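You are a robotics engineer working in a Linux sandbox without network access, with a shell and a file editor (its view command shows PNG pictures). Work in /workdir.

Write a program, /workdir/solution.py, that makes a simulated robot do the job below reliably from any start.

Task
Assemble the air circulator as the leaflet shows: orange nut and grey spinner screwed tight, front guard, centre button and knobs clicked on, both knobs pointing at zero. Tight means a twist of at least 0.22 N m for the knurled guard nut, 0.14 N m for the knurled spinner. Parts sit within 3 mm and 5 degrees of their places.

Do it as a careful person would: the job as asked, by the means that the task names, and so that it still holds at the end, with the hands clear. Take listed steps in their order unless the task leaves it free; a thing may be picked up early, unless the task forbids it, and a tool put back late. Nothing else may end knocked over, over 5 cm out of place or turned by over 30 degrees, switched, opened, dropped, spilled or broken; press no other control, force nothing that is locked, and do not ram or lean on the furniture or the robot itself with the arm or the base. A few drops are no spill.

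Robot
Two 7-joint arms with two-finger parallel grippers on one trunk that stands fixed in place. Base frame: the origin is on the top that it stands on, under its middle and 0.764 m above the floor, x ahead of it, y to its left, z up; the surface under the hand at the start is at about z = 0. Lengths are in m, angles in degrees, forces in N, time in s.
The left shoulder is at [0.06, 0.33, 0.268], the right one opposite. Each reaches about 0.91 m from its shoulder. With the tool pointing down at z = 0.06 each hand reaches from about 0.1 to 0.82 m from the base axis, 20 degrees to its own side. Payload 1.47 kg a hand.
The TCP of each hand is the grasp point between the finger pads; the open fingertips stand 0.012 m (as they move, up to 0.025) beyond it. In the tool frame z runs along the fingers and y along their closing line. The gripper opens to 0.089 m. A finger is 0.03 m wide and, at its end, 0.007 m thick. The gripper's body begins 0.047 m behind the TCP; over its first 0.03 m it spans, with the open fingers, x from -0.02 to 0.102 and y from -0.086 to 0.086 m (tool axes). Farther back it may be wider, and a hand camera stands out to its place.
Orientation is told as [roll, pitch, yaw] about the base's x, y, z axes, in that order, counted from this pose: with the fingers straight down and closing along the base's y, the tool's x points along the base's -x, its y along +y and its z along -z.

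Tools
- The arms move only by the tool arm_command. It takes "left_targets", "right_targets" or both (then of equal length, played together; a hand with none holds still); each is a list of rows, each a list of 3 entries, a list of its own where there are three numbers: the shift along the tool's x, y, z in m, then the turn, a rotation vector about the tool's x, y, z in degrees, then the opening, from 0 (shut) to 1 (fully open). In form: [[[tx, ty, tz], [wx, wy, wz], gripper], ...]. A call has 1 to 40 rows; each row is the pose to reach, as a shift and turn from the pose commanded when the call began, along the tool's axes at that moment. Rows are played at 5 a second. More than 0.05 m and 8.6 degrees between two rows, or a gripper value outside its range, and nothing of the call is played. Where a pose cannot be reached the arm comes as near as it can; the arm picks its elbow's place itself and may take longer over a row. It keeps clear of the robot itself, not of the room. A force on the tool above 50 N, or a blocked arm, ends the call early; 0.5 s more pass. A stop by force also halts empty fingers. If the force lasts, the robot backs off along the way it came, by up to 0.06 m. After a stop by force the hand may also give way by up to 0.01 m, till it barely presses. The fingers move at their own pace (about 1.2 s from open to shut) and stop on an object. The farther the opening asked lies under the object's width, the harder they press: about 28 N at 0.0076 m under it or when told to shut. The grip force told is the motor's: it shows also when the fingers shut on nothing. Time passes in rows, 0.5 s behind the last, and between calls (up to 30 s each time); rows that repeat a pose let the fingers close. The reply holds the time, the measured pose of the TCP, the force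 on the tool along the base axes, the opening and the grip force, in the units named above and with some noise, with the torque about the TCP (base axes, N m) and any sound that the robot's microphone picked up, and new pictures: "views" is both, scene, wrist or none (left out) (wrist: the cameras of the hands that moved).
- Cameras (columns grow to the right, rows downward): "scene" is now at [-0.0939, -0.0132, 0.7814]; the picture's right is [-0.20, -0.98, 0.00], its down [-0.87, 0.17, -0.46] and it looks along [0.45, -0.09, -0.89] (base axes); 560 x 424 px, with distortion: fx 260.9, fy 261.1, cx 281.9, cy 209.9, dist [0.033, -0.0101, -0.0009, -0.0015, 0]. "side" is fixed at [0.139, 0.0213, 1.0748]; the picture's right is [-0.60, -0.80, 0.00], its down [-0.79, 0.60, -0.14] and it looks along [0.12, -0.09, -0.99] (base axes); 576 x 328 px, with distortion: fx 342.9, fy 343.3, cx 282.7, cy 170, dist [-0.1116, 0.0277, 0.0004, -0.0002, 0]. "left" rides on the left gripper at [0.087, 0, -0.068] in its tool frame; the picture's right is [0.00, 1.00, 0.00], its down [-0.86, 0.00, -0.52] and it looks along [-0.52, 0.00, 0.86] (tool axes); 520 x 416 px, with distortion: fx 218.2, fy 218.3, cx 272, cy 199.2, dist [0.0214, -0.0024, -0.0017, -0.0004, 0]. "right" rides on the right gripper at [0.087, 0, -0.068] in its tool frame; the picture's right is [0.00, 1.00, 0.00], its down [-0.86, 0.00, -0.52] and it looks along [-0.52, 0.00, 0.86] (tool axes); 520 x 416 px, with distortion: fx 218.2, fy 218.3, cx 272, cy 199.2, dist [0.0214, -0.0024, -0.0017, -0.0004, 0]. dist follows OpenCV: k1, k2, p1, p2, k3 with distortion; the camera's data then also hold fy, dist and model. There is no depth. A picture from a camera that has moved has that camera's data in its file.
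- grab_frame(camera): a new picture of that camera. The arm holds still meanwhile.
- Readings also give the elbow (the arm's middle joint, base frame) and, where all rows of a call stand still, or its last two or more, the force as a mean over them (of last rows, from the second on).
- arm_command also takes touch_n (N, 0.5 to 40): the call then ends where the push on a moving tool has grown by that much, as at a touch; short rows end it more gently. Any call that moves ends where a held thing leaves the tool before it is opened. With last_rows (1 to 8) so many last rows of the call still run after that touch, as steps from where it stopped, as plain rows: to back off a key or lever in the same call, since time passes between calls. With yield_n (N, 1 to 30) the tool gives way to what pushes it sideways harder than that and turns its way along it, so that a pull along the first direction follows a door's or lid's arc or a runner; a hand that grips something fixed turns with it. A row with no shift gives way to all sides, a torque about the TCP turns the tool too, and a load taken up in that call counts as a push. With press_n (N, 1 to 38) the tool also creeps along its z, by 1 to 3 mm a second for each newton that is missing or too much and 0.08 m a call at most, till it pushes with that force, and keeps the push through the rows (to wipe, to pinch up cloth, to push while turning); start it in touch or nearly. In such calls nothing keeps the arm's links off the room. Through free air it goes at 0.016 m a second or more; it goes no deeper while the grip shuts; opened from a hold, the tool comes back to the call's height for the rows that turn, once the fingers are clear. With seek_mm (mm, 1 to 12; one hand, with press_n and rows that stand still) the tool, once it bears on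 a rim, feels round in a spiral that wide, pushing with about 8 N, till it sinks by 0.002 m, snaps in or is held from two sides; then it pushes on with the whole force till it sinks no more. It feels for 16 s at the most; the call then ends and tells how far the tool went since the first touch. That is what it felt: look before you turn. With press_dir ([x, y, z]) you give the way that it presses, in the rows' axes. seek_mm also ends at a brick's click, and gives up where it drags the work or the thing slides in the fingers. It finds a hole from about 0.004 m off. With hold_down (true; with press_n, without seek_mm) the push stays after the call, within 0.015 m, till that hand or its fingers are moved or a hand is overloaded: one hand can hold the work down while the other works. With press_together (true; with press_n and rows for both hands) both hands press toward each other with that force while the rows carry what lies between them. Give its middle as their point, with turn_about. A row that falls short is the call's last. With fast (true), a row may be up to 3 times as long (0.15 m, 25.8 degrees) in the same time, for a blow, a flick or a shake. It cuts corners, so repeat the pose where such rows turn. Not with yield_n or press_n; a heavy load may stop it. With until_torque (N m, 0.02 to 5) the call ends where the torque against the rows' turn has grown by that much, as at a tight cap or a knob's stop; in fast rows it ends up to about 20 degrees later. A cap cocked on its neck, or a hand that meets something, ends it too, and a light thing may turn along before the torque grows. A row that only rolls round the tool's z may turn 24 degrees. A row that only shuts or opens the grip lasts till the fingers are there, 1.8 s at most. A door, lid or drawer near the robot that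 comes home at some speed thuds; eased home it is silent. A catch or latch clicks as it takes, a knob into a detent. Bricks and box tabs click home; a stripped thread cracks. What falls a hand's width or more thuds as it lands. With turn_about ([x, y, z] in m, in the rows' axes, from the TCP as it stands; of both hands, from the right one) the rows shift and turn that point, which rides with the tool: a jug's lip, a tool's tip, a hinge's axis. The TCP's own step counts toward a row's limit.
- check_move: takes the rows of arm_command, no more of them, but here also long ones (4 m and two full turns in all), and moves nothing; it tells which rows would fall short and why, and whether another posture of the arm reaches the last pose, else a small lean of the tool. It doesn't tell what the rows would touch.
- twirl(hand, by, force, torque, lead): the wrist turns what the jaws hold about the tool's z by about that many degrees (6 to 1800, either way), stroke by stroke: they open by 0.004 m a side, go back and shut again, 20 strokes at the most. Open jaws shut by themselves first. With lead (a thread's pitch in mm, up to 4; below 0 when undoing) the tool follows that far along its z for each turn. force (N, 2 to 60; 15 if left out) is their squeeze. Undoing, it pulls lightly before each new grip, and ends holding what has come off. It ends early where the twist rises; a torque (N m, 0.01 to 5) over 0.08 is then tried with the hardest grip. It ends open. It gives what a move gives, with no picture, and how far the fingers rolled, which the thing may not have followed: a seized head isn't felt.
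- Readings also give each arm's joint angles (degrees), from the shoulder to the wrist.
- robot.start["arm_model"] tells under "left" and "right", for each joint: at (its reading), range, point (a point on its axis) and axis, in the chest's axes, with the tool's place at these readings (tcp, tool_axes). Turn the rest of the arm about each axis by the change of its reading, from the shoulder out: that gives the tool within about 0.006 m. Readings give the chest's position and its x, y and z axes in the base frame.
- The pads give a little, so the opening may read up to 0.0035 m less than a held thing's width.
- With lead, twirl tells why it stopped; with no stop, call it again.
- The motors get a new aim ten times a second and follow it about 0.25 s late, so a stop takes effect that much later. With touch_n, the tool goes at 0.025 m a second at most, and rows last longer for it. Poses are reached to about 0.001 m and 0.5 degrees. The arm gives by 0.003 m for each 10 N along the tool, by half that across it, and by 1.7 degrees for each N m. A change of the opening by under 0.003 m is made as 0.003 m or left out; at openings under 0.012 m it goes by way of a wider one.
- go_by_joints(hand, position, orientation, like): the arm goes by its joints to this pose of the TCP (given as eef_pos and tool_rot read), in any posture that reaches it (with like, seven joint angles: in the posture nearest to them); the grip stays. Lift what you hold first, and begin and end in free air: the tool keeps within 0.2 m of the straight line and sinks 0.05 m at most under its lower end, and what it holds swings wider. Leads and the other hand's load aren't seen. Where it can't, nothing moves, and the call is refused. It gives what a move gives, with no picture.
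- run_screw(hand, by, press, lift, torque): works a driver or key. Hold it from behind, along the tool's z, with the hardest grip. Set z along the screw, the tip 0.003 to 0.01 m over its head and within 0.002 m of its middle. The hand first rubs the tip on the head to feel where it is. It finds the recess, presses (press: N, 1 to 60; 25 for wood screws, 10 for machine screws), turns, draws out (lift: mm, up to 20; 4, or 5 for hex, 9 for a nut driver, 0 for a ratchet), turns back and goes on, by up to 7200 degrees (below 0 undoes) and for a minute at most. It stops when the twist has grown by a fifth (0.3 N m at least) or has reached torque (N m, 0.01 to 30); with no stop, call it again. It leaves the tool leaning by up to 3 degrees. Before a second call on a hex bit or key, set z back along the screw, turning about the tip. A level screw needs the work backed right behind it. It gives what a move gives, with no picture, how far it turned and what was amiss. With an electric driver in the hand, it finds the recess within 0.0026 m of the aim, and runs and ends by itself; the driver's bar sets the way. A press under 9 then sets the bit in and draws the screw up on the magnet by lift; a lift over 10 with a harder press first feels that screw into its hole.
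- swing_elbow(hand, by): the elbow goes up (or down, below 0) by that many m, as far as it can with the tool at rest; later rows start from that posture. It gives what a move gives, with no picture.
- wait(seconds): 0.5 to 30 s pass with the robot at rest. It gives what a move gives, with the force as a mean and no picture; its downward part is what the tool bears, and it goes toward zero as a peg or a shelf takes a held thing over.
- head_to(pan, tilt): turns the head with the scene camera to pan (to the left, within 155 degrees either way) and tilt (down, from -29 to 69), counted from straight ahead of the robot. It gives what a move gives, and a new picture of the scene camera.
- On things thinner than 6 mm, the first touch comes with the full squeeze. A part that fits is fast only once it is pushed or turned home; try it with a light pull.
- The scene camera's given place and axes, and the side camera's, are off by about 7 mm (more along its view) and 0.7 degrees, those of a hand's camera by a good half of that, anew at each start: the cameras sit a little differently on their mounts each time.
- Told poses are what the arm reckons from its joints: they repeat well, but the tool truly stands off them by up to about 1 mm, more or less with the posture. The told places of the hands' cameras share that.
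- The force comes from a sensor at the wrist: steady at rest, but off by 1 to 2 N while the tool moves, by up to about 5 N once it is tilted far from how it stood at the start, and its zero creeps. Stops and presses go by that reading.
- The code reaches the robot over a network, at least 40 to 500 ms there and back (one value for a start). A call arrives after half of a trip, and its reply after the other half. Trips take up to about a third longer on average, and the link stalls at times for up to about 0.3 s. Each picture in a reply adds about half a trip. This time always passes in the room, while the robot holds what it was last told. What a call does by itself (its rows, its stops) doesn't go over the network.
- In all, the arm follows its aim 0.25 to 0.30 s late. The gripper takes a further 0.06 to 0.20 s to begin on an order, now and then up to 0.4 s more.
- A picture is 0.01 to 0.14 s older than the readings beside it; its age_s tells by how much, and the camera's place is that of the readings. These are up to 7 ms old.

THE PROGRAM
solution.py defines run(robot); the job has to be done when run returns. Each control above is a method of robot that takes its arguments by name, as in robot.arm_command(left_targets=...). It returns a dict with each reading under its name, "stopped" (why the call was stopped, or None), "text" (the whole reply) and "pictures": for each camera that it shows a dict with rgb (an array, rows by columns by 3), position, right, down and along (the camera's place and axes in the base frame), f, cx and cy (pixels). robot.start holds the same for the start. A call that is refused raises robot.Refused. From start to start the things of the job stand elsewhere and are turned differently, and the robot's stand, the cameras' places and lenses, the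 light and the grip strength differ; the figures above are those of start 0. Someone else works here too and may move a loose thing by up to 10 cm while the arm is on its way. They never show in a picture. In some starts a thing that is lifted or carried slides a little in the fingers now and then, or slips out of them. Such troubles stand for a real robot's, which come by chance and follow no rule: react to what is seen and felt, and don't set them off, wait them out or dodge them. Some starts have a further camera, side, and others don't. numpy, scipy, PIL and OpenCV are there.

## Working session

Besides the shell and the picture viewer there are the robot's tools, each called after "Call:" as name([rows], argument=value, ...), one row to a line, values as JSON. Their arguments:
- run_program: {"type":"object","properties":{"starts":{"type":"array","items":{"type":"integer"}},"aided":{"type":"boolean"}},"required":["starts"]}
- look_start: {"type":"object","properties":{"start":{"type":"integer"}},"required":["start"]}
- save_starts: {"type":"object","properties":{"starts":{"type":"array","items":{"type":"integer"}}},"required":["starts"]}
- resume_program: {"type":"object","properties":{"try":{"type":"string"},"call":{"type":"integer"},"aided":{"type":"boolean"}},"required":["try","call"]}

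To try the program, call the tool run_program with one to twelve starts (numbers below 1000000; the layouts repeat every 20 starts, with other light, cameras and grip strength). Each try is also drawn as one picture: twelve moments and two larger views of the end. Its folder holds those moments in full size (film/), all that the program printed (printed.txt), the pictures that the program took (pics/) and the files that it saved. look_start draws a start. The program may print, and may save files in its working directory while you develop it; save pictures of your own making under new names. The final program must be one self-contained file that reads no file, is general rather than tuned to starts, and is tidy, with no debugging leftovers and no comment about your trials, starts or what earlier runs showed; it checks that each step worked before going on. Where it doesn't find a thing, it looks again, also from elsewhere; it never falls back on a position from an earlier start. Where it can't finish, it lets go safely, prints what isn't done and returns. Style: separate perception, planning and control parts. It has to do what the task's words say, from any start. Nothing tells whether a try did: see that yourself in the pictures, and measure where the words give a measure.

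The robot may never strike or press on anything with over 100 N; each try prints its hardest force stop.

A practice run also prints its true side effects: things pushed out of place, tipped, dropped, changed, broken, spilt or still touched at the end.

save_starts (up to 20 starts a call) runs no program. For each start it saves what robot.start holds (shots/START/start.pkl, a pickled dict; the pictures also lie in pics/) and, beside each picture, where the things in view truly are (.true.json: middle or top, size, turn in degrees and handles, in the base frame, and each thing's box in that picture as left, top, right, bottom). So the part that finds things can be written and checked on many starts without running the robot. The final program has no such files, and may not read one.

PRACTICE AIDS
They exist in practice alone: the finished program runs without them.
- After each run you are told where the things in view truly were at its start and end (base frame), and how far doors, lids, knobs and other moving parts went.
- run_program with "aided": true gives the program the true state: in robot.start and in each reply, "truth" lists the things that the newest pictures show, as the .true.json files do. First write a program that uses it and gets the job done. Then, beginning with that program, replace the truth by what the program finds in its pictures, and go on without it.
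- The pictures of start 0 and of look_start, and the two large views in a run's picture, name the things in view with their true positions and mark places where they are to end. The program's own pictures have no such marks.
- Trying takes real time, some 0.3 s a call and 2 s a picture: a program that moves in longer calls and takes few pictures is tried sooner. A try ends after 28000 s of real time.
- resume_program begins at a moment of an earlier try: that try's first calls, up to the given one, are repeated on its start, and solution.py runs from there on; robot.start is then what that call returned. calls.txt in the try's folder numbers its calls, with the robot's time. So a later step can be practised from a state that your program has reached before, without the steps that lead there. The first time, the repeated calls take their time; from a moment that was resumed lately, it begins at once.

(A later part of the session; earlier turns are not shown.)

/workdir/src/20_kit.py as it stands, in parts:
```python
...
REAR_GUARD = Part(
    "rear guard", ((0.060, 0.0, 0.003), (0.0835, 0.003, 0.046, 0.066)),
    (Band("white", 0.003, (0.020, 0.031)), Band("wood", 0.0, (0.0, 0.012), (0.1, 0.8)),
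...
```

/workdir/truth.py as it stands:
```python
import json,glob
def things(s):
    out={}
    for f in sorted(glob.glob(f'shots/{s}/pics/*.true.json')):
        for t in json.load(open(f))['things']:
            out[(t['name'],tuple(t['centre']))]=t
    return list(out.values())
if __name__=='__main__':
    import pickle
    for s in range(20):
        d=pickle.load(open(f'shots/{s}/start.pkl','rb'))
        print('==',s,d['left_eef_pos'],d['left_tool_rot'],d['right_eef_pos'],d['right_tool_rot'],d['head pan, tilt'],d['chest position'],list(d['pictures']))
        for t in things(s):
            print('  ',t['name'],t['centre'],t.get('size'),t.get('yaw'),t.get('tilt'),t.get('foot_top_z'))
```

```bash
cd /workdir && for r in 017 018 019 020 021 022 023 024 025 026; do d=$(ls -d runs/${r}_*); echo "=== $d"; sed -n '/^def run/,$p' $d/solution.py | cut -c1-200; done | head -150; for r in 023 024 025 026; do d=$(ls -d runs/${r}_*); echo "=== $d"; cut -c1-170 $d/printed.txt | head -24; done
```

```text
=== runs/017_start5
def run(robot):
    L=Link(robot); l=Hand(L,'left'); r=Hand(L,'right')
    S=np.array([0.3605,0.0415])
    r.move(hold=8,press_n=8,yield_n=1); r.show('yield');  print(near(L,'spinner',S,'right'),L.true('stand','right'))
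    r.move(hold=8,press_n=8,yield_n=1); r.show('yield');  print(near(L,'spinner',S,'right'),L.true('stand','right'))
    for i in range(2):
        rep=L('twirl',hand='right',by=360,force=25,lead=1.25,torque=0.2); r.sync(); r.show('twirl'); print(L.true('spinner','right'),L.true('stand','right'),L.true('rotor','right')); r.g=r['finger_gap
        if rep['stopped'] or abs(rep['fingers rolled'])<350: break
=== runs/018_start5
def run(robot):
    L=Link(robot); l=Hand(L,'left'); r=Hand(L,'right')
    S=np.array([0.3605,0.0415])
    for i in range(8):
        rep=L('twirl',hand='right',by=360,force=25,lead=1.0,torque=0.2); r.sync(); r.show('twirl'); print(L.true('spinner','right'),L.true('stand','right'),L.true('rotor','right')); r.g=r['finger_gap'
        if rep['stopped'] or abs(rep['fingers rolled'])<350: break
    r.shot('s_tight')
    # feel the twist by hand
    r.grip(0); r.show('grip')
    for k in range(4):
        r.move(R=r.R@Rot.from_rotvec([0,0,2],degrees=True).as_matrix(),hold=3); r.show('twist'); print(L.true('spinner','right'),L.true('stand','right'))
        if abs(r['moment'][2])>0.2: break
    r.grip(0.05); r.up(0.06); r.shot('s_done')
=== runs/019_start5
def run(robot):
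    L=Link(robot); l=Hand(L,'left'); r=Hand(L,'right')
    def tw(a,**kw):
        r.move(R=r.R@Rot.from_rotvec([0,0,a],degrees=True).as_matrix(),hold=4,**kw); r.show('twist'); print('     ',L.true('spinner','right'),L.true('stand','right'))
    r.grip(0); r.show('grip')
    tw(8); tw(8)
    r.move(hold=8,press_n=20); r.show('press')
    tw(8,press_n=20); tw(8,press_n=20)
    r.move(hold=8,press_n=1); r.show('press')
    rep=L('twirl',hand='right',by=720,force=25,lead=1.0,torque=0.07); r.sync(); r.show('twirl'); r.g=r['finger_gap']/0.089
    r.grip(0); r.show('grip')
    for k in range(4): tw(3)
    r.move(hold=8,press_n=25); r.show('press')
    for k in range(16): tw(4,press_n=25)
=== runs/020_start5
def run(robot):
    L=Link(robot); l=Hand(L,'left'); r=Hand(L,'right')
    S=np.array([0.3606,0.0414])
    r.up(0.05)
    r.go([0.408,-0.229,0.24],-160)
    for zz in (0.16,0.11,0.10):
        c=near(L,'front',np.array([0.408,-0.229]),'right')[0][:2]
        r.move([*c,zz],g=0.06,hold=1); r.shot(f'f{zz}')
    r.up(-0.05,touch_n=2,step=0.002); r.show('touch'); print('tip z',r.p[2]-tip(0.06)); r.shot('f_touch')
    zt=r.p[2]-tip(0.06)
    r.move([*c,zt+0.0015+tip(0.044)]); r.grip(0); r.show('grip'); r.shot('f_grip')
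    r.up(0.17); r.show('up'); r.shot('f_held'); t=near(L,'front',c,'right'); print(t)
    if r['finger_gap']<0.02: return
    off=r.p[:2]-t[0][:2]; print(off)
    r.move([*S,r.p[2]]); r.shot('f_over')
    r.move([*S,0.22],hold=1); r.shot('f_over2'); print(near(L,'front',S,'right'))
    r.up(-0.04,touch_n=3,step=0.003); r.show('touch'); r.shot('f_touch2'); print(near(L,'front',S,'right'))
    r.move(hold=8,press_n=8,yield_n=1); r.show('yield');  print(near(L,'front',S,'right'),L.true('stand','right'))
=== runs/021_start5
def run(robot):
    L=Link(robot); l=Hand(L,'left'); r=Hand(L,'right')
    S=np.array([0.3606,0.0414])
    for f in (12,16,20,25,30,35):
        rep=r.move(hold=8,press_n=f,yield_n=1); r.show('yield');  print(near(L,'front',S,'right'),L.true('stand','right'))
        if 'heard' in rep['text']: break
    r.move(hold=6,press_n=1,yield_n=1); r.show('ease')
    r.up(0.003,touch_n=3,step=0.001); r.show('pull'); print(near(L,'front',S,'right'),L.true('stand','right'))
    r.grip(0.065); r.up(0.05); r.shot('f_done'); print(near(L,'front',S,'right'),L.true('stand','right'))
    pick(L,r,'button',[0.254,-0.158],150,0.0355,0.058,0,lift=0.22); r.shot('b_held')
    if r['finger_gap']<0.02: return
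    r.move([*S,r.p[2]]); r.shot('b_over')
    r.move([*S,0.235],hold=1); print(near(L,'button',S,'right'))
    r.up(-0.04,touch_n=3,step=0.003); r.show('touch'); r.shot('b_touch'); print(near(L,'button',S,'right'))
    for f in (8,12,16,20,25,30):
        rep=r.move(hold=8,press_n=f,yield_n=1); r.show('yield');  print(near(L,'button',S,'right'),L.true('stand','right'))
        if 'heard' in rep['text']: break
    r.move(hold=6,press_n=1,yield_n=1); r.show('ease')
    r.grip(0.058); r.up(0.05); r.shot('b_done'); print(near(L,'button',S,'right'))
=== runs/022_start5
def run(robot):
    L=Link(robot); l=Hand(L,'left'); r=Hand(L,'right')
    S=np.array([0.3594,0.0405])
    r.move([*S,0.24],150,g=0,hold=6); r.show('shut')
    r.up(-0.03,touch_n=3,step=0.003); r.show('touch'); r.shot('b_touch'); print(near(L,'button',S,'right'))
    for f in (12,16,20,24,28,32,36):
        rep=r.move(hold=8,press_n=f,yield_n=1); r.show('yield');  print(near(L,'button',S,'right'),L.true('stand','right'))
        if 'heard' in rep['text']: break
    r.up(0.05); r.shot('b_done'); print(near(L,'button',S,'right'),L.true('stand','right'))
=== runs/023_start5
def run(robot):
    L=Link(robot); l=Hand(L,'left'); r=Hand(L,'right')
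    S=r.p[:2].copy()
    for f in (8,12,16,20):
        rep=r.move(hold=8,press_n=f,yield_n=1); r.show('yield');  print(near(L,'knob',S,'right'),L.true('stand','right'))
        if 'heard' in rep['text']: break
    else:
        r.move(hold=6,press_n=1,yield_n=1); r.grip(0.045); r.up(0.02); r.grip(0,hold=5)
        r.up(-0.02,touch_n=3,step=0.003); r.show('touch')
        for f in (20,24,28,32,36):
            rep=r.move(hold=8,press_n=f,yield_n=1); r.show('yield');  print(near(L,'knob',S,'right'),L.true('stand','right'))
            if 'heard' in rep['text']: break
        r.up(0.02); r.grip(0.045); r.move([*S,0.065],step=0.01); r.grip(0)
    r.move(hold=6,press_n=1,yield_n=1); r.show('ease')
    for a in [4]*10+[-8]*12:
        r.move(R=r.R@Rot.from_rotvec([0,0,a],degrees=True).as_matrix(),hold=3); r.show('twist'); print('     ',near(L,'knob',S,'right'),L.true('stand','right'))
        if abs(r['moment'][2])>0.2: print('stop')
=== runs/024_start5
def run(robot):
    L=Link(robot); l=Hand(L,'left'); r=Hand(L,'right')
    S=r.p[:2].copy()
    for k in range(6):
        r.up(0.001,hold=3); r.show('pull'); print('     ',near(L,'knob',S,'right'),L.true('stand','right'))
=== runs/025_start5
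def run(robot):
    L=Link(robot); l=Hand(L,'left'); r=Hand(L,'right')
    S=r.p[:2].copy(); p0=r.p.copy()
    r.move(R=-166.5,ang=4); r.show('turn'); print(near(L,'knob',S,'right'))
    for k in range(3):
        r.up(0.001,hold=3); r.show('pull'); print('     ',near(L,'knob',S,'right'))
    r.move(p0,hold=2); r.show('back'); print('     ',near(L,'knob',S,'right'))
    r.grip(0.045); r.up(0.02); r.grip(0,hold=5)
    r.up(-0.02,touch_n=3,step=0.003); r.show('touch')
    for f in (20,24,26,28,32):
        rep=r.move(hold=8,press_n=f,yield_n=1); r.show('yield');  print(near(L,'knob',S,'right'),L.true('stand','right'))
        if 'heard' in rep['text'] or rep['stopped']: break
    r.up(0.02,hold=2); r.show('up'); print(near(L,'knob',S,'right'),L.true('stand','right'))
=== runs/026_start12
def run(robot):
    L=Link(robot); l=Hand(L,'left'); r=Hand(L,'right')
    for a,b in ((r,l),(l,r)):
        sg=b.sg
        p=np.array([0.12,0.68*sg,0.42]); b.go(p,b.az(p)+180); b.show()
        p=np.array([0.3,0.1*sg,0.25]); y0=a.az(p)+180; a.go(p,y0); a.grip(0.05); a.show()
        first=True
        for x in (0.17,0.19,0.205,0.225,0.25):
            for y in ((0.15,0.23,0.29,0.33,0.36) if sg>0 else (0.23,0.33)):
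                res=[]
                for dy in (-100,-50,0,50,100):
                    rows=[]
                    for z in (0.2,0.036):
                        d=a.R.T@(np.array([x,y*sg,z])-a.p)
                        rows.append([list(map(float,d)),[0,0,float(-dy)],0.5])
                    rep=robot.check_move(**{a.h+'_targets':rows})
                    if first: print(rep); first=False
                    t=rep['text'].replace('\n',' | ')
                    res.append(t[:230])
                print(a.h,x,y,'r=%.3f'%np.hypot(x-0.06,y-0.33),'reach %.3f'%np.hypot(x-0.06,y+0.33))
                for t in res: print('      ',t)
=== runs/023_start5
yield right t 29.3 [0.2529, 0.0104, 0.0665] [-0.1, 0.5, -141.7] F [-0.7, -1.9, 10.0] M [0.0, 0.05, 0.01] gap 0.0263 27.9 q [154 -32 -95 142 -48  46  57]
(array([0.253, 0.011, 0.047]), -65.0, 0, [0.039, 0.056]) [([0.322, 0.041, 0.082], -90.0, 0, [0.009, 0.155])]
yield right t 31.9 [0.253, 0.0104, 0.0665] [-0.2, 0.4, -141.6] F [-0.1, 0.9, 11.5] M [0.0, 0.06, 0.01] gap 0.0263 27.8 q [154 -32 -95 142 -48  46  57]
(array([0.253, 0.011, 0.047]), -65.0, 0, [0.038, 0.056]) [([0.322, 0.041, 0.082], -90.0, 0, [0.009, 0.155])]
yield right t 34.6 [0.2529, 0.0105, 0.0664] [-0.2, 0.5, -141.6] F [0.8, -1.2, 16.6] M [-0.01, 0.03, 0.01] gap 0.0263 27.7 q [154 -32 -95 142 -48  46  57]
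(array([0.253, 0.011, 0.047]), -65.0, 0, [0.038, 0.056]) [([0.322, 0.041, 0.082], -90.0, 0, [0.009, 0.155])]
yield right t 37.2 [0.2529, 0.0105, 0.0661] [-0.3, 0.5, -141.6] F [0.2, -0.6, 18.5] M [-0.03, 0.03, 0.02] gap 0.0263 27.7 q [154 -32 -95 142 -48  45  57]
(array([0.253, 0.011, 0.047]), -65.0, 0, [0.038, 0.056]) [([0.322, 0.041, 0.082], -90.0, 0, [0.009, 0.155])]
   ! arm_command ["stopped in row 4 (right hand): the force on the tool changed by as much as was asked; cp now lies on the row's line, as far along as the tool got"]
touch right t 45.5 [0.2517, 0.0076, 0.0794] [-0.2, 0.1, -141.6] F [-0.1, -0.4, 0.5] M [0.02, -0.03, 0.02] gap 0.0 21.4 q [150 -32 -91 142 -46  47  55]
yield right t 47.9 [0.2518, 0.0077, 0.079] [-0.2, 0.3, -141.5] F [-0.2, 1.1, 17.4] M [0.06, 0.0, 0.01] gap 0.0 22.0 q [150 -32 -91 142 -45  47  55]
(array([0.253, 0.009, 0.047]), -65.0, 0, [0.038, 0.056]) [([0.321, 0.04, 0.082], -89.0, 0, [0.009, 0.155])]
yield right t 50.5 [0.2516, 0.008, 0.0789] [-0.1, 0.4, -141.5] F [0.3, -0.8, 23.0] M [0.01, -0.03, 0.01] gap 0.0 22.4 q [150 -31 -91 142 -45  47  55]
(array([0.253, 0.009, 0.047]), -65.0, 0, [0.038, 0.056]) [([0.321, 0.04, 0.082], -89.0, 0, [0.009, 0.155])]
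   ! arm_command ['stops so far: 1, the hardest at 50 N', 'stopped in row 3 (right hand): the force on the tool passed its limit at 50 N (the readings are from after the 
yield right t 51.9 [0.2519, 0.0077, 0.0778] [-0.5, 0.3, -141.5] F [-1.5, -4.0, 11.0] M [-0.2, 0.07, 0.04] gap 0.0 20.8 q [150 -31 -91 142 -45  46  55]
(array([0.253, 0.008, 0.046]), -65.0, 0, [0.037, 0.054]) [([0.321, 0.04, 0.082], -89.0, 0, [0.009, 0.155])]
   ! arm_command ['stops so far: 1, the hardest at 50 N']
yield right t 54.5 [0.2518, 0.0083, 0.0775] [-0.2, 0.3, -141.5] F [-0.2, 0.0, 31.4] M [-0.03, 0.01, -0.02] gap 0.0 22.2 q [151 -31 -91 142 -45  46  55]
(array([0.253, 0.009, 0.046]), -65.0, 0, [0.037, 0.054]) [([0.321, 0.04, 0.082], -89.0, 0, [0.009, 0.155])]
   ! arm_command ['stops so far: 1, the hardest at 50 N']
yield right t 57.1 [0.2519, 0.0084, 0.0775] [-0.2, 0.0, -141.5] F [0.9, 0.1, 35.8] M [-0.01, -0.07, 0.0] gap 0.0 22.3 q [151 -31 -92 142 -45  47  55]
(array([0.253, 0.009, 0.045]), -65.0, 0, [0.037, 0.054]) [([0.321, 0.04, 0.082], -89.0, 0, [0.009, 0.155])]
   ! arm_command ['stops so far: 1, the hardest at 50 N']
=== runs/024_start5
   ! arm_command ['stops so far: 2, the hardest at 50 N']
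pull right t 66.7 [0.2482, 0.0046, 0.0613] [0.1, -0.2, -141.5] F [0.0, 0.3, 0.4] M [-0.06, -0.02, 0.01] gap 0.0263 27.7 q [154 -30 -96 143 -46  44  55]
      (array([0.253, 0.008, 0.046]), -67.0, 0, [0.037, 0.054]) [([0.321, 0.04, 0.082], -89.0, 0, [0.009, 0.155])]
   ! arm_command ['stops so far: 2, the hardest at 50 N']
pull right t 68.4 [0.2481, 0.0049, 0.0633] [0.1, -0.1, -141.5] F [-0.1, 0.0, 1.7] M [0.03, -0.07, 0.01] gap 0.0263 27.3 q [154 -30 -95 143 -45  44  55]
      (array([0.253, 0.009, 0.047]), -67.0, 0, [0.039, 0.056]) [([0.321, 0.04, 0.082], -89.0, 0, [0.009, 0.155])]
   ! arm_command ['stops so far: 2, the hardest at 50 N']
pull right t 70.0 [0.2482, 0.0047, 0.0639] [0.1, -0.2, -141.5] F [-0.3, 0.2, 0.1] M [0.02, -0.08, 0.0] gap 0.0263 27.3 q [153 -30 -95 143 -45  44  55]
      (array([0.253, 0.008, 0.048]), -67.0, 0, [0.039, 0.056]) [([0.321, 0.04, 0.082], -89.0, 0, [0.009, 0.155])]
   ! arm_command ['stops so far: 2, the hardest at 50 N']
pull right t 71.6 [0.2481, 0.0045, 0.065] [0.1, -0.2, -141.5] F [-0.4, 0.0, -0.1] M [0.01, -0.08, 0.0] gap 0.0263 27.9 q [153 -30 -95 143 -45  44  55]
      (array([0.253, 0.008, 0.049]), -67.0, 0, [0.04, 0.057]) [([0.321, 0.04, 0.082], -89.0, 0, [0.009, 0.155])]
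   ! arm_command ['stops so far: 2, the hardest at 50 N']
pull right t 73.2 [0.2483, 0.0045, 0.0657] [0.1, -0.2, -141.5] F [0.0, 0.1, -0.5] M [-0.02, -0.02, 0.0] gap 0.0263 28.2 q [153 -30 -94 143 -45  44  55]
      (array([0.253, 0.008, 0.05 ]), -67.0, 0, [0.041, 0.058]) [([0.321, 0.04, 0.082], -89.0, 0, [0.009, 0.155])]
   ! arm_command ['stops so far: 2, the hardest at 50 N']
pull right t 74.9 [0.2482, 0.0046, 0.0667] [0.1, -0.2, -141.5] F [-0.1, 0.2, -0.4] M [-0.03, -0.04, 0.01] gap 0.0263 27.8 q [153 -30 -94 143 -45  44  55]
      (array([0.253, 0.008, 0.051]), -67.0, 0, [0.042, 0.059]) [([0.321, 0.04, 0.082], -89.0, 0, [0.009, 0.155])]
=== runs/025_start5
turn right t 28.9 [0.2526, 0.011, 0.0668] [0.0, 0.2, -166.2] F [-1.3, 1.5, -0.2] M [-0.1, -0.4, 0.22] gap 0.0263 27.9 q [155 -26 -97 142 -41  42  77]
(array([0.253, 0.012, 0.047]), -90.0, 0, [0.039, 0.056])
pull right t 30.4 [0.2527, 0.0107, 0.0676] [0.0, 0.3, -166.2] F [0.1, -0.6, -0.3] M [0.07, 0.01, 0.01] gap 0.0263 28.1 q [155 -26 -96 142 -41  42  77]
      (array([0.253, 0.012, 0.048]), -90.0, 0, [0.04, 0.057])
pull right t 31.9 [0.2524, 0.0106, 0.0683] [-0.1, 0.1, -166.3] F [-0.8, 0.6, 0.3] M [-0.05, -0.08, 0.02] gap 0.0263 28.3 q [155 -26 -96 142 -41  42  77]
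      (array([0.253, 0.011, 0.049]), -90.0, 0, [0.04, 0.057])
pull right t 33.5 [0.2525, 0.0105, 0.0693] [-0.1, -0.1, -166.3] F [0.2, 0.1, -0.1] M [0.0, 0.02, -0.01] gap 0.0263 27.9 q [154 -26 -96 142 -40  43  76]
      (array([0.253, 0.011, 0.05 ]), -90.0, 0, [0.041, 0.058])
back right t 34.8 [0.2525, 0.0109, 0.0668] [0.0, 0.2, -166.2] F [-1.1, -0.1, 1.1] M [0.06, -0.16, 0.02] gap 0.0263 28.6 q [155 -26 -97 142 -41  42  77]
      (array([0.253, 0.011, 0.047]), -90.0, 0, [0.039, 0.056])
   ! arm_command ["stopped in row 4 (right hand): the force on the tool changed by as much as was asked; cp now lies on the row's line, as far along as the tool got"]
touch right t 40.7 [0.2522, 0.0108, 0.0794] [0.0, 0.2, -166.7] F [0.0, -0.3, 0.9] M [-0.01, 0.02, 0.01] gap 0.0 20.4 q [151 -26 -92 142 -40  44  77]
   ! arm_command ['heard: snap']
yield right t 43.1 [0.253, 0.0121, 0.0782] [-0.4, -0.2, -166.7] F [0.9, 0.2, 18.0] M [0.03, 0.04, 0.01] gap 0.0 21.6 q [152 -27 -93 142 -40  44  76]
(array([0.253, 0.012, 0.046]), -91.0, 0, [0.037, 0.054]) [([0.322, 0.042, 0.082], -91.0, 0, [0.009, 0.155])]
up right t 44.5 [0.2511, 0.0072, 0.09] [0.0, -0.6, -166.6] F [-0.3, -0.3, -0.3] M [0.04, -0.06, 0.02] gap 0.0 21.4 q [147 -27 -88 142 -38  46  75]
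(array([0.253, 0.012, 0.046]), -91.0, 0, [0.038, 0.055]) [([0.322, 0.042, 0.082], -91.0, 0, [0.009, 0.155])]
=== runs/026_start12
 left t 3.5 [0.1198, 0.6802, 0.4199] [0.1, 0.0, -99.7] F [-0.3, -0.6, -0.2] M [0.08, -0.02, 0.0] gap 0.0888 0.1 q [-78 -21  -2 106  -1  95   1]
 right t 8.6 [0.2995, 0.0998, 0.2499] [-0.1, 0.1, -119.4] F [0.2, -0.2, 0.0] M [0.03, 0.02, 0.0] gap 0.05 0.0 q [ 61   3   0 109   0  67   0]
{'stopped': None, 'text': 'every row is in reach', 'every row is in reach': '', 'truth': [{'name': 'fan motor stand', 'centre': [0.272, 0.07, 0.082], 'size': [0.128, 0.18
right 0.17 0.15 r=0.211 reach 0.492
       every row is in reach
       every row is in reach
       every row is in reach
       right hand would fall short: row 1 (row 1: the arm would meet the other arm; short by 0.018 m and 6.0 degrees; another posture of the arm reaches the last pose)
       every row is in reach
right 0.17 0.23 r=0.149 reach 0.571
       right hand would fall short: row 1, 2 (row 1: the arm would meet the other arm; short by 0.044 m and 24.0 degrees; no clear posture reaches the last pose from here
       right hand would fall short: row 1, 2 (row 1: the arm would meet the other arm; short by 0.05 m and 13.0 degrees; no clear posture reaches the last pose from here;
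       right hand would fall short: row 1, 2 (row 1: the arm would meet the other arm; short by 0.049 m and 0.0 degrees; no clear posture reaches the last pose from here;
       right hand would fall short: row 1, 2 (row 1: the arm would meet the other arm; short by 0.067 m and 18.0 degrees; no clear posture reaches the last pose from here
       right hand would fall short: row 1, 2 (row 1: the arm would meet the other arm; short by 0.096 m and 51.0 degrees; no clear posture reaches the last pose from here
right 0.17 0.29 r=0.117 reach 0.630
       right hand would fall short: row 1, 2 (row 1: the arm would meet the other arm; short by 0.086 m and 36.0 degrees; no clear posture reaches the last pose from here
       right hand would fall short: row 1, 2 (row 1: the arm would meet the other arm; short by 0.101 m and 22.0 degrees; no clear posture reaches the last pose from here
       right hand would fall short: row 1, 2 (row 1: the arm would meet the other arm; short by 0.094 m and 0.0 degrees; no clear posture reaches the last pose from here)
       right hand would fall short: row 1, 2 (row 1: the arm would meet the other arm; short by 0.081 m and 17.0 degrees; no clear posture reaches the last pose from here
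       right hand would fall short: row 1, 2 (row 1: the arm would meet the other arm; short by 0.128 m and 54.0 degrees; no clear posture reaches the last pose from here
right 0.17 0.33 r=0.110 reach 0.669
       right hand would fall short: row 1, 2 (row 1: the arm would meet the other arm; short by 0.113 m and 42.0 degrees; no clear posture reaches the last pose from here
       right hand would fall short: row 1, 2 (row 1: the arm would meet the other arm; short by 0.133 m and 25.0 degrees; no clear posture reaches the last pose from here
```

```bash
cd /workdir && cut -c1-150 runs/019_start5/printed.txt | sed 's/ q \[.*//' | head -64; echo; cut -c1-150 runs/021_start5/printed.txt | sed 's/ q \[.*//' | head -24
```

```text
grip right t 419.0 [0.3601, 0.0409, 0.1769] [-0.4, 0.1, 140.0] F [-0.2, 0.0, -0.6] M [-0.02, -0.03, 0.0] gap 0.0297 27.9
twist right t 420.6 [0.3601, 0.0409, 0.1768] [-0.5, -0.1, 132.0] F [-0.3, -0.1, -0.7] M [0.02, -0.03, -0.03] gap 0.0297 27.4
      [([0.36, 0.042, 0.157], -99.0, 0, [0.147, 0.167])] [([0.322, 0.045, 0.082], -95.0, 0, [0.009, 0.155])]
twist right t 422.4 [0.3601, 0.0409, 0.1768] [-0.5, -0.1, 124.0] F [-0.2, -0.6, -0.3] M [0.09, -0.03, -0.01] gap 0.0297 27.9
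      [([0.36, 0.042, 0.157], -107.0, 0, [0.147, 0.167])] [([0.322, 0.045, 0.082], -95.0, 0, [0.009, 0.155])]
press right t 425.0 [0.3603, 0.0411, 0.1767] [-0.5, -0.1, 124.0] F [-6.7, -8.4, 18.3] M [-0.13, 0.19, -0.03] gap 0.0297 28.4
twist right t 426.6 [0.3603, 0.0413, 0.1767] [-0.5, -0.1, 116.0] F [-7.2, -8.5, 20.2] M [-0.22, 0.21, -0.03] gap 0.0297 27.9
      [([0.361, 0.042, 0.157], -115.0, 0, [0.147, 0.167])] [([0.322, 0.045, 0.082], -95.0, 0, [0.009, 0.155])]
twist right t 428.4 [0.3604, 0.0414, 0.1765] [-0.5, -0.1, 107.9] F [-5.6, -8.2, 19.4] M [-0.18, 0.03, 0.04] gap 0.0297 27.4
      [([0.361, 0.042, 0.157], -123.0, 0, [0.147, 0.167])] [([0.322, 0.045, 0.082], -95.0, 0, [0.009, 0.155])]
press right t 431.1 [0.3603, 0.0414, 0.1766] [-0.5, -0.2, 107.9] F [2.2, 0.0, 1.4] M [0.05, -0.19, 0.03] gap 0.0297 27.5
   ! twirl ['fingers rolled: 647.0', 'strokes: 6', 'stopped: the twist at the wrist rose to the torque asked for']
twirl right t 493.4 [0.3605, 0.0407, 0.175] [-0.6, 1.1, -140.0] F [-0.1, -0.2, -0.7] M [0.04, -0.02, 0.01] gap 0.0448 0.0
grip right t 494.8 [0.3605, 0.0407, 0.175] [-0.6, 1.1, -140.0] F [-0.2, -0.2, -0.4] M [0.04, -0.03, 0.01] gap 0.0297 28.0
twist right t 496.4 [0.3605, 0.0407, 0.175] [-0.6, 1.1, -143.0] F [-0.2, -0.5, -0.4] M [0.07, -0.05, 0.14] gap 0.0297 28.1
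      [([0.361, 0.042, 0.154], -76.0, 0, [0.144, 0.164])] [([0.322, 0.045, 0.082], -95.0, 0, [0.009, 0.155])]
twist right t 498.2 [0.3605, 0.0407, 0.175] [-0.6, 1.1, -145.8] F [-0.3, -0.1, 0.0] M [0.01, -0.06, 0.15] gap 0.0297 28.1
      [([0.361, 0.042, 0.154], -78.0, 0, [0.144, 0.164])] [([0.322, 0.045, 0.082], -95.0, 0, [0.009, 0.155])]
twist right t 500.0 [0.3605, 0.0407, 0.175] [-0.6, 1.1, -148.6] F [-0.2, -0.3, -0.6] M [0.03, -0.06, 0.21] gap 0.0297 27.7
      [([0.361, 0.042, 0.154], -81.0, 0, [0.144, 0.164])] [([0.322, 0.045, 0.082], -95.0, 0, [0.009, 0.155])]
twist right t 501.8 [0.3604, 0.0407, 0.175] [-0.6, 1.1, -151.8] F [-0.3, -0.1, -0.3] M [0.0, -0.06, 0.22] gap 0.0297 28.1
      [([0.361, 0.042, 0.154], -84.0, 0, [0.144, 0.164])] [([0.322, 0.045, 0.082], -95.0, 0, [0.009, 0.155])]
press right t 504.5 [0.3606, 0.0415, 0.1749] [-0.3, 1.3, -152.0] F [-9.9, -11.4, 25.8] M [-0.26, 0.05, 0.07] gap 0.0297 28.2
twist right t 506.1 [0.3618, 0.0423, 0.172] [-0.6, 1.2, -156.1] F [-5.3, -8.4, 21.1] M [-0.2, 0.03, 0.05] gap 0.0297 28.5
      [([0.361, 0.042, 0.154], -85.0, 0, [0.144, 0.164])] [([0.323, 0.046, 0.082], -95.0, 0, [0.009, 0.155])]
twist right t 507.9 [0.3628, 0.0424, 0.1688] [-0.7, 1.4, -160.1] F [-4.1, -7.9, 24.6] M [-0.27, 0.06, 0.12] gap 0.0297 28.0
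      [([0.361, 0.042, 0.154], -86.0, 0, [0.144, 0.164])] [([0.323, 0.046, 0.082], -95.0, 0, [0.009, 0.155])]
twist right t 509.7 [0.3629, 0.0424, 0.1687] [-0.6, 1.5, -163.8] F [-3.2, -7.6, 23.3] M [-0.28, 0.1, 0.25] gap 0.0297 27.8
      [([0.361, 0.042, 0.154], -89.0, 0, [0.144, 0.164])] [([0.323, 0.046, 0.082], -95.0, 0, [0.009, 0.155])]
twist right t 511.6 [0.3635, 0.0423, 0.1685] [-0.6, 1.2, -167.3] F [-3.5, -9.2, 24.4] M [-0.41, 0.04, 0.56] gap 0.0291 28.3
      [([0.361, 0.042, 0.154], -91.0, 0, [0.144, 0.164])] [([0.323, 0.046, 0.082], -95.0, 0, [0.009, 0.155])]
twist right t 513.4 [0.364, 0.0422, 0.1685] [-0.6, 1.1, -171.3] F [-1.2, -7.0, 23.0] M [-0.68, 0.06, 0.6] gap 0.0297 27.6
      [([0.361, 0.043, 0.154], -91.0, 0, [0.144, 0.164])] [([0.323, 0.046, 0.082], -95.0, 0, [0.009, 0.155])]
twist right t 515.2 [0.3645, 0.0421, 0.1686] [-0.7, 1.1, -175.6] F [-1.7, -8.3, 25.1] M [-0.57, 0.12, 0.47] gap 0.03 27.8
      [([0.361, 0.043, 0.154], -91.0, 0, [0.144, 0.164])] [([0.323, 0.046, 0.082], -95.0, 0, [0.009, 0.155])]
twist right t 517.0 [0.3649, 0.0419, 0.1686] [-0.9, 0.9, -179.4] F [-1.4, -8.3, 25.3] M [-0.66, 0.14, 0.48] gap 0.03 27.9
      [([0.361, 0.043, 0.154], -91.0, 0, [0.144, 0.164])] [([0.323, 0.046, 0.082], -95.0, 0, [0.009, 0.155])]
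twist right t 518.9 [0.3651, 0.0416, 0.1683] [-1.0, 0.8, 176.4] F [-1.2, -8.7, 24.9] M [-0.56, 0.2, 0.39] gap 0.03 28.1
      [([0.361, 0.043, 0.154], -91.0, 0, [0.144, 0.164])] [([0.323, 0.046, 0.082], -95.0, 0, [0.009, 0.155])]
twist right t 520.7 [0.3653, 0.0413, 0.1683] [-1.0, 0.6, 172.1] F [-0.4, -9.1, 25.1] M [-0.65, 0.18, 0.31] gap 0.0297 27.8
      [([0.361, 0.043, 0.154], -91.0, 0, [0.144, 0.164])] [([0.323, 0.046, 0.082], -95.0, 0, [0.009, 0.155])]
twist right t 522.7 [0.3655, 0.0411, 0.1683] [-0.9, 0.5, 168.2] F [0.0, -9.4, 25.2] M [-0.62, 0.22, 0.29] gap 0.0297 28.3
      [([0.361, 0.043, 0.154], -91.0, 0, [0.144, 0.164])] [([0.323, 0.046, 0.082], -95.0, 0, [0.009, 0.155])]
twist right t 524.5 [0.3652, 0.0406, 0.1686] [-0.9, 0.5, 163.8] F [-0.4, -9.2, 24.5] M [-0.62, 0.2, 0.28] gap 0.0291 28.2
      [([0.361, 0.043, 0.154], -91.0, 0, [0.144, 0.164])] [([0.323, 0.046, 0.082], -95.0, 0, [0.009, 0.155])]
twist right t 526.4 [0.3651, 0.0404, 0.1686] [-0.8, 0.3, 160.2] F [-0.4, -9.0, 24.6] M [-0.64, 0.19, 0.36] gap 0.0297 28.0
      [([0.361, 0.043, 0.154], -91.0, 0, [0.144, 0.164])] [([0.323, 0.046, 0.082], -95.0, 0, [0.009, 0.155])]
twist right t 528.2 [0.365, 0.0403, 0.1686] [-0.7, 0.4, 156.3] F [-1.3, -11.5, 24.4] M [-0.61, 0.28, 0.51] gap 0.0297 28.5
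      [([0.361, 0.043, 0.154], -91.0, 0, [0.144, 0.164])] [([0.323, 0.047, 0.082], -95.0, 0, [0.009, 0.155])]
twist right t 530.0 [0.3648, 0.0401, 0.1686] [-0.7, 0.5, 152.2] F [-1.3, -11.2, 24.4] M [-0.63, 0.27, 0.45] gap 0.0297 28.0
      [([0.361, 0.043, 0.154], -91.0, 0, [0.144, 0.164])] [([0.323, 0.047, 0.082], -95.0, 0, [0.009, 0.155])]
twist right t 531.9 [0.3651, 0.0398, 0.1684] [-0.9, 0.2, 148.5] F [-2.0, -11.5, 24.3] M [-0.57, 0.08, 0.45] gap 0.0291 27.6
      [([0.361, 0.043, 0.154], -91.0, 0, [0.144, 0.164])] [([0.323, 0.047, 0.082], -95.0, 0, [0.009, 0.155])]
twist right t 533.7 [0.3649, 0.0396, 0.1684] [-1.0, 0.2, 144.6] F [-2.1, -12.2, 25.1] M [-0.55, 0.22, 0.53] gap 0.0297 28.1
      [([0.361, 0.043, 0.154], -91.0, 0, [0.144, 0.164])] [([0.323, 0.047, 0.082], -95.0, 0, [0.009, 0.155])]

yield right t 530.1 [0.3601, 0.0416, 0.1998] [0.1, 0.6, -160.0] F [-0.7, 0.1, 10.7] M [-0.12, 0.03, 0.01] gap 0.0479 27.5
(array([0.36 , 0.042, 0.168]), -90.0, 0, [0.139, 0.197]) [([0.322, 0.045, 0.082], -95.0, 0, [0.009, 0.155])]
yield right t 532.8 [0.36, 0.0418, 0.1997] [0.0, 0.8, -160.1] F [-1.1, -1.2, 16.8] M [-0.24, -0.05, 0.02] gap 0.0479 27.6
(array([0.36 , 0.042, 0.168]), -90.0, 0, [0.139, 0.197]) [([0.322, 0.045, 0.082], -95.0, 0, [0.009, 0.155])]
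yield right t 535.4 [0.3599, 0.0418, 0.1996] [0.0, 1.0, -160.1] F [-0.8, -0.5, 19.1] M [-0.26, -0.05, 0.01] gap 0.0479 28.1
(array([0.36 , 0.042, 0.168]), -90.0, 0, [0.139, 0.197]) [([0.322, 0.045, 0.082], -95.0, 0, [0.009, 0.155])]
yield right t 538.0 [0.3598, 0.0417, 0.1995] [-0.2, 1.3, -160.1] F [-0.7, -0.3, 23.2] M [-0.2, -0.08, 0.01] gap 0.0479 27.3
(array([0.36 , 0.042, 0.168]), -90.0, 0, [0.139, 0.197]) [([0.322, 0.045, 0.082], -95.0, 0, [0.009, 0.155])]
   ! arm_command ['heard: snap']
yield right t 540.7 [0.3596, 0.0412, 0.1981] [-0.5, 1.6, -160.0] F [-0.7, -0.6, 29.4] M [-0.08, -0.05, 0.03] gap 0.0479 26.9
(array([0.36 , 0.042, 0.167]), -90.0, 0, [0.138, 0.196]) [([0.322, 0.045, 0.082], -95.0, 0, [0.009, 0.155])]
ease right t 542.9 [0.3589, 0.0405, 0.1983] [-0.5, 1.0, -160.2] F [1.1, 2.8, 2.0] M [-0.14, -0.06, -0.01] gap 0.0479 27.5
   ! arm_command ["stopped in row 3 (right hand): the force on the tool changed by as much as was asked; cp now lies on the row's line, as far along a
pull right t 544.2 [0.3589, 0.0403, 0.1983] [-0.5, 1.0, -160.3] F [0.4, 1.8, -1.0] M [-0.02, -0.1, -0.05] gap 0.0479 27.7
(array([0.359, 0.041, 0.167]), -91.0, 0, [0.138, 0.196]) [([0.322, 0.044, 0.082], -95.0, 0, [0.009, 0.155])]
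(array([0.359, 0.041, 0.167]), -91.0, 0, [0.138, 0.196]) [([0.322, 0.044, 0.082], -95.0, 0, [0.009, 0.155])]
(array([ 0.253, -0.158,  0.017]), -90.0, 0, [0.009, 0.024])
down right t 554.7 [0.2535, -0.1582, 0.0355] [-0.1, 0.0, 149.9] F [-0.1, 0.0, -0.6] M [0.0, -0.03, 0.02] gap 0.0577 0.0
grip right t 556.6 [0.2534, -0.1577, 0.0357] [-0.2, 0.0, 150.0] F [-0.3, -0.2, -0.5] M [0.04, -0.04, 0.01] gap 0.0375 27.3
up right t 558.4 [0.2527, -0.1582, 0.2555] [-0.1, 0.0, 149.9] F [-0.2, 0.4, -1.0] M [-0.05, -0.04, 0.0] gap 0.0375 27.4
(array([ 0.253, -0.157,  0.237]), -90.0, 0, [0.229, 0.244])
(array([0.361, 0.042, 0.216]), -90.0, 0, [0.208, 0.223])
   ! arm_command ["stopped in row 7 (right hand): the force on the tool changed by as much as was asked; cp now lies on the row's line, as far along a
touch right t 566.7 [0.3606, 0.0415, 0.2218] [-0.1, 0.0, 150.0] F [-0.8, -0.2, -0.3] M [-0.06, -0.04, 0.01] gap 0.0375 26.9
```

```bash
cd /workdir && sed -i 's/"rear guard", ((0.060, 0.0, 0.003), (0.0835, 0.003, 0.046, 0.066)),/"rear guard", ((0.060, 0.0, 0.003), (0.072, 0.003, 0.015, 0.055), (0.0835, 0.015, 0.046, 0.074)),/' src/20_kit.py && (OMP_NUM_THREADS=1 python dev/t_plan.py 0 1 2 3 4 5 6 7 8 9 > /tmp/p0.txt & OMP_NUM_THREADS=1 python dev/t_plan.py 10 11 12 13 14 15 16 17 18 19 > /tmp/p1.txt; wait; cat /tmp/p0.txt /tmp/p1.txt)
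```

```text
0 12s kno:l-13/-115,-89/2.0 [kno:r+19/-15,63/2.4[  94 -126]] kno:r/74,-83/0.6 [gua:r/-82,-58/0.3[   6 -144]] [spi:r-26/-105,-86/3.2[125 145]] [cen:r+26/49,72/3.0[  99 -121]] rea:l/62,1/0.1 gua:r/-98,-2/0.8 rot:r/1,-2/0.0 spi:l/-131,0/0.5 fro:r/-1,-2/0.0 cen:r/-77,-2/0.7
1 7s [kno:l+13/-13,-39/1.8[ 84 144]] kno:l/-69,14/0.5 kno:r+13/34,-3/1.8 rea:l/5,-4/0.0 gua:l/-26,4/1.6 rot:l+7/13,4/1.1 spi:l/-35,4/0.1 fro:r/2,-3/0.0 cen:r/-4,-3/0.0
2 5s [kno:l+26/28,-63/4.2[ 94 164]] kno:l/-64,97/0.8 kno:r+13/24,-8/1.8 [gua:l/-13,43/0.2[ -24 -164]] rea:l/3,-1/0.0 gua:l/3,-4/1.2 rot:l+19/24,-4/1.9 spi:l/-32,-4/0.1 fro:r/-3,2/0.0 cen:r/-3,2/0.0
3 4s [kno:l+13/42,-0/1.7[-66  44]] kno:r/58,-119/0.4 kno:r+13/38,97/2.3 rea:l/-3,-2/0.0 gua:l/-4,-3/0.7 rot:l+7/-15,-3/1.1 spi:l/-4,-3/0.0 fro:r/-5,0/0.8 cen:r/-1,0/0.8
4 6s [kno:l+19/23,-65/3.0[ 94 164]] kno:l/-66,96/0.8 kno:r+13/19,-9/1.8 [gua:l/-14,54/0.5[ -34 -174]] rea:l/-0,-2/0.0 gua:l/54,4/1.0 rot:l+19/19,4/1.9 spi:l/-32,4/0.1 fro:r/4,1/0.0 cen:r/4,1/0.0
5 10s [kno:l+13/39,-63/2.6[-46 344]] kno:l/-73,83/1.2 kno:r+13/37,-0/1.8 [gua:r/-100,-48/0.8[ -34 -174]] rea:l/-4,-5/0.0 gua:r/-48,-1/1.1 rot:l+7/13,4/1.1 spi:l/-36,4/0.1 fro:r/4,-1/0.0 cen:r/-2,-1/0.0
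6 8s kno:l+7/-31,3/1.3 [kno:r+13/-31,80/2.1[ -46 -347]] kno:r/90,-80/1.3 [spi:r+7/-35,-29/1.4[ -35 -175]] rea:l/52,4/0.1 gua:r/-121,-1/1.2 rot:r/5,-1/0.0 spi:r/-29,-1/0.2 fro:r/2,-1/0.0 cen:r+13/3,-1/1.5
7 7s [kno:l+13/39,-23/2.5[-46 304]] kno:l/-33,83/0.9 kno:r+13/36,-1/1.9 [gua:l/-15,52/0.8[ -34 -174]] rea:l/-4,-5/0.0 gua:r/-49,-1/1.0 rot:l+7/13,4/1.1 spi:l/-35,4/0.1 fro:r/4,-1/0.0 cen:r/-2,-1/0.0
8 3s kno:l+7/-29,14/1.4 [kno:r+13/-28,83/1.9[ -56 -347]] kno:r/93,-77/0.8 [spi:r-7/-92,12/1.3[ 105 -125]] rea:l/54,-3/0.1 gua:r/-103,-4/1.3 rot:r/-5,-4/0.0 spi:r/-148,-4/1.0 fro:r/3,-4/0.0 cen:r+13/-4,-4/1.5
9 8s [kno:l+26/27,-63/4.2[ 94 164]] kno:l/-64,98/0.8 [kno:r+13/13,-8/1.8[-136 -156]] kno:l/67,44/0.6 [gua:l/-32,55/0.4[ -34 -174]] rea:l/3,-1/0.0 gua:l/55,-4/0.9 rot:l+19/24,-4/1.9 spi:l/-31,-4/0.1 fro:r/-3,2/0.0 cen:r/-4,2/0.0
10 3s kno:r/-38,-16/0.0 kno:r+7/5,-65/1.5 [gua:r/-67,88/0.3[ -84 -314]] [spi:r+13/-10,-66/1.9[ -25 -175]] rea:r/-24,-5/0.0 gua:r/88,1/0.8 rot:r/-0,1/0.0 spi:r/-27,1/0.1 fro:r/-2,1/0.0 cen:r+13/2,1/1.5
11 22s kno:r/-42,-23/0.1 [kno:r+13/-1,-155/2.2[ 124 -136]] kno:r-19/35,108/3.9 [gua:r/-70,-41/0.2[-84 296]] [spi:r+19/-15,94/3.2[ -65 -345]] [cen:r+19/2,119/5.7[119 139]] rea:r/-28,2/0.0 gua:r/-31,-3/0.6 rot:r/5,-3/0.0 spi:r/115,-3/0.5 fro:r/-2,-3/0.0 cen:r/139,-3/0.5
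12 7s [kno:l+26/27,-63/4.2[ 94 164]] kno:l/-64,98/0.8 [kno:r+13/13,-8/1.8[-136 -156]] kno:l/67,44/0.6 [gua:l/-12,55/0.4[ -34 -174]] rea:l/3,-1/0.0 gua:l/55,-4/0.9 rot:l+19/24,-4/1.9 spi:l/-31,-4/0.1 fro:r/-3,2/0.0 cen:r/-4,2/0.0
13 2s kno:r/-36,-9/0.0 kno:r/99,32/0.3 [gua:r/-94,12/0.2[ -94 -304]] [spi:r+13/6,-24/1.7[ -25 -165]] rea:r/-22,2/0.0 gua:r/12,-1/0.6 rot:r/3,-1/0.0 spi:r/-24,-1/0.1 fro:r/1,-1/0.0 cen:r+13/-2,-1/1.5Traceback (most recent call last):
  File "/workdir/dev/t_plan.py", line 17, in <module>
    st=pickle.load(open(f'shots/{s}/start.pkl','rb')); sc=scene_of(s); P=Planner([Arm(st,'left'),Arm(st,'right')],sc); out=[]; t0=time.time()
                                                          ~~~~~~~~^^^
  File "/workdir/dev/t_plan.py", line 5, in scene_of
    b=g('kit board')[0]; sc.board=Area(Place(at_height(b['centre'],BOARD_TOP),b['yaw']+90),np.array([0.17,0.38]))
      ~~~~~~~~~~~~~~^^^
IndexError: list index out of range
```

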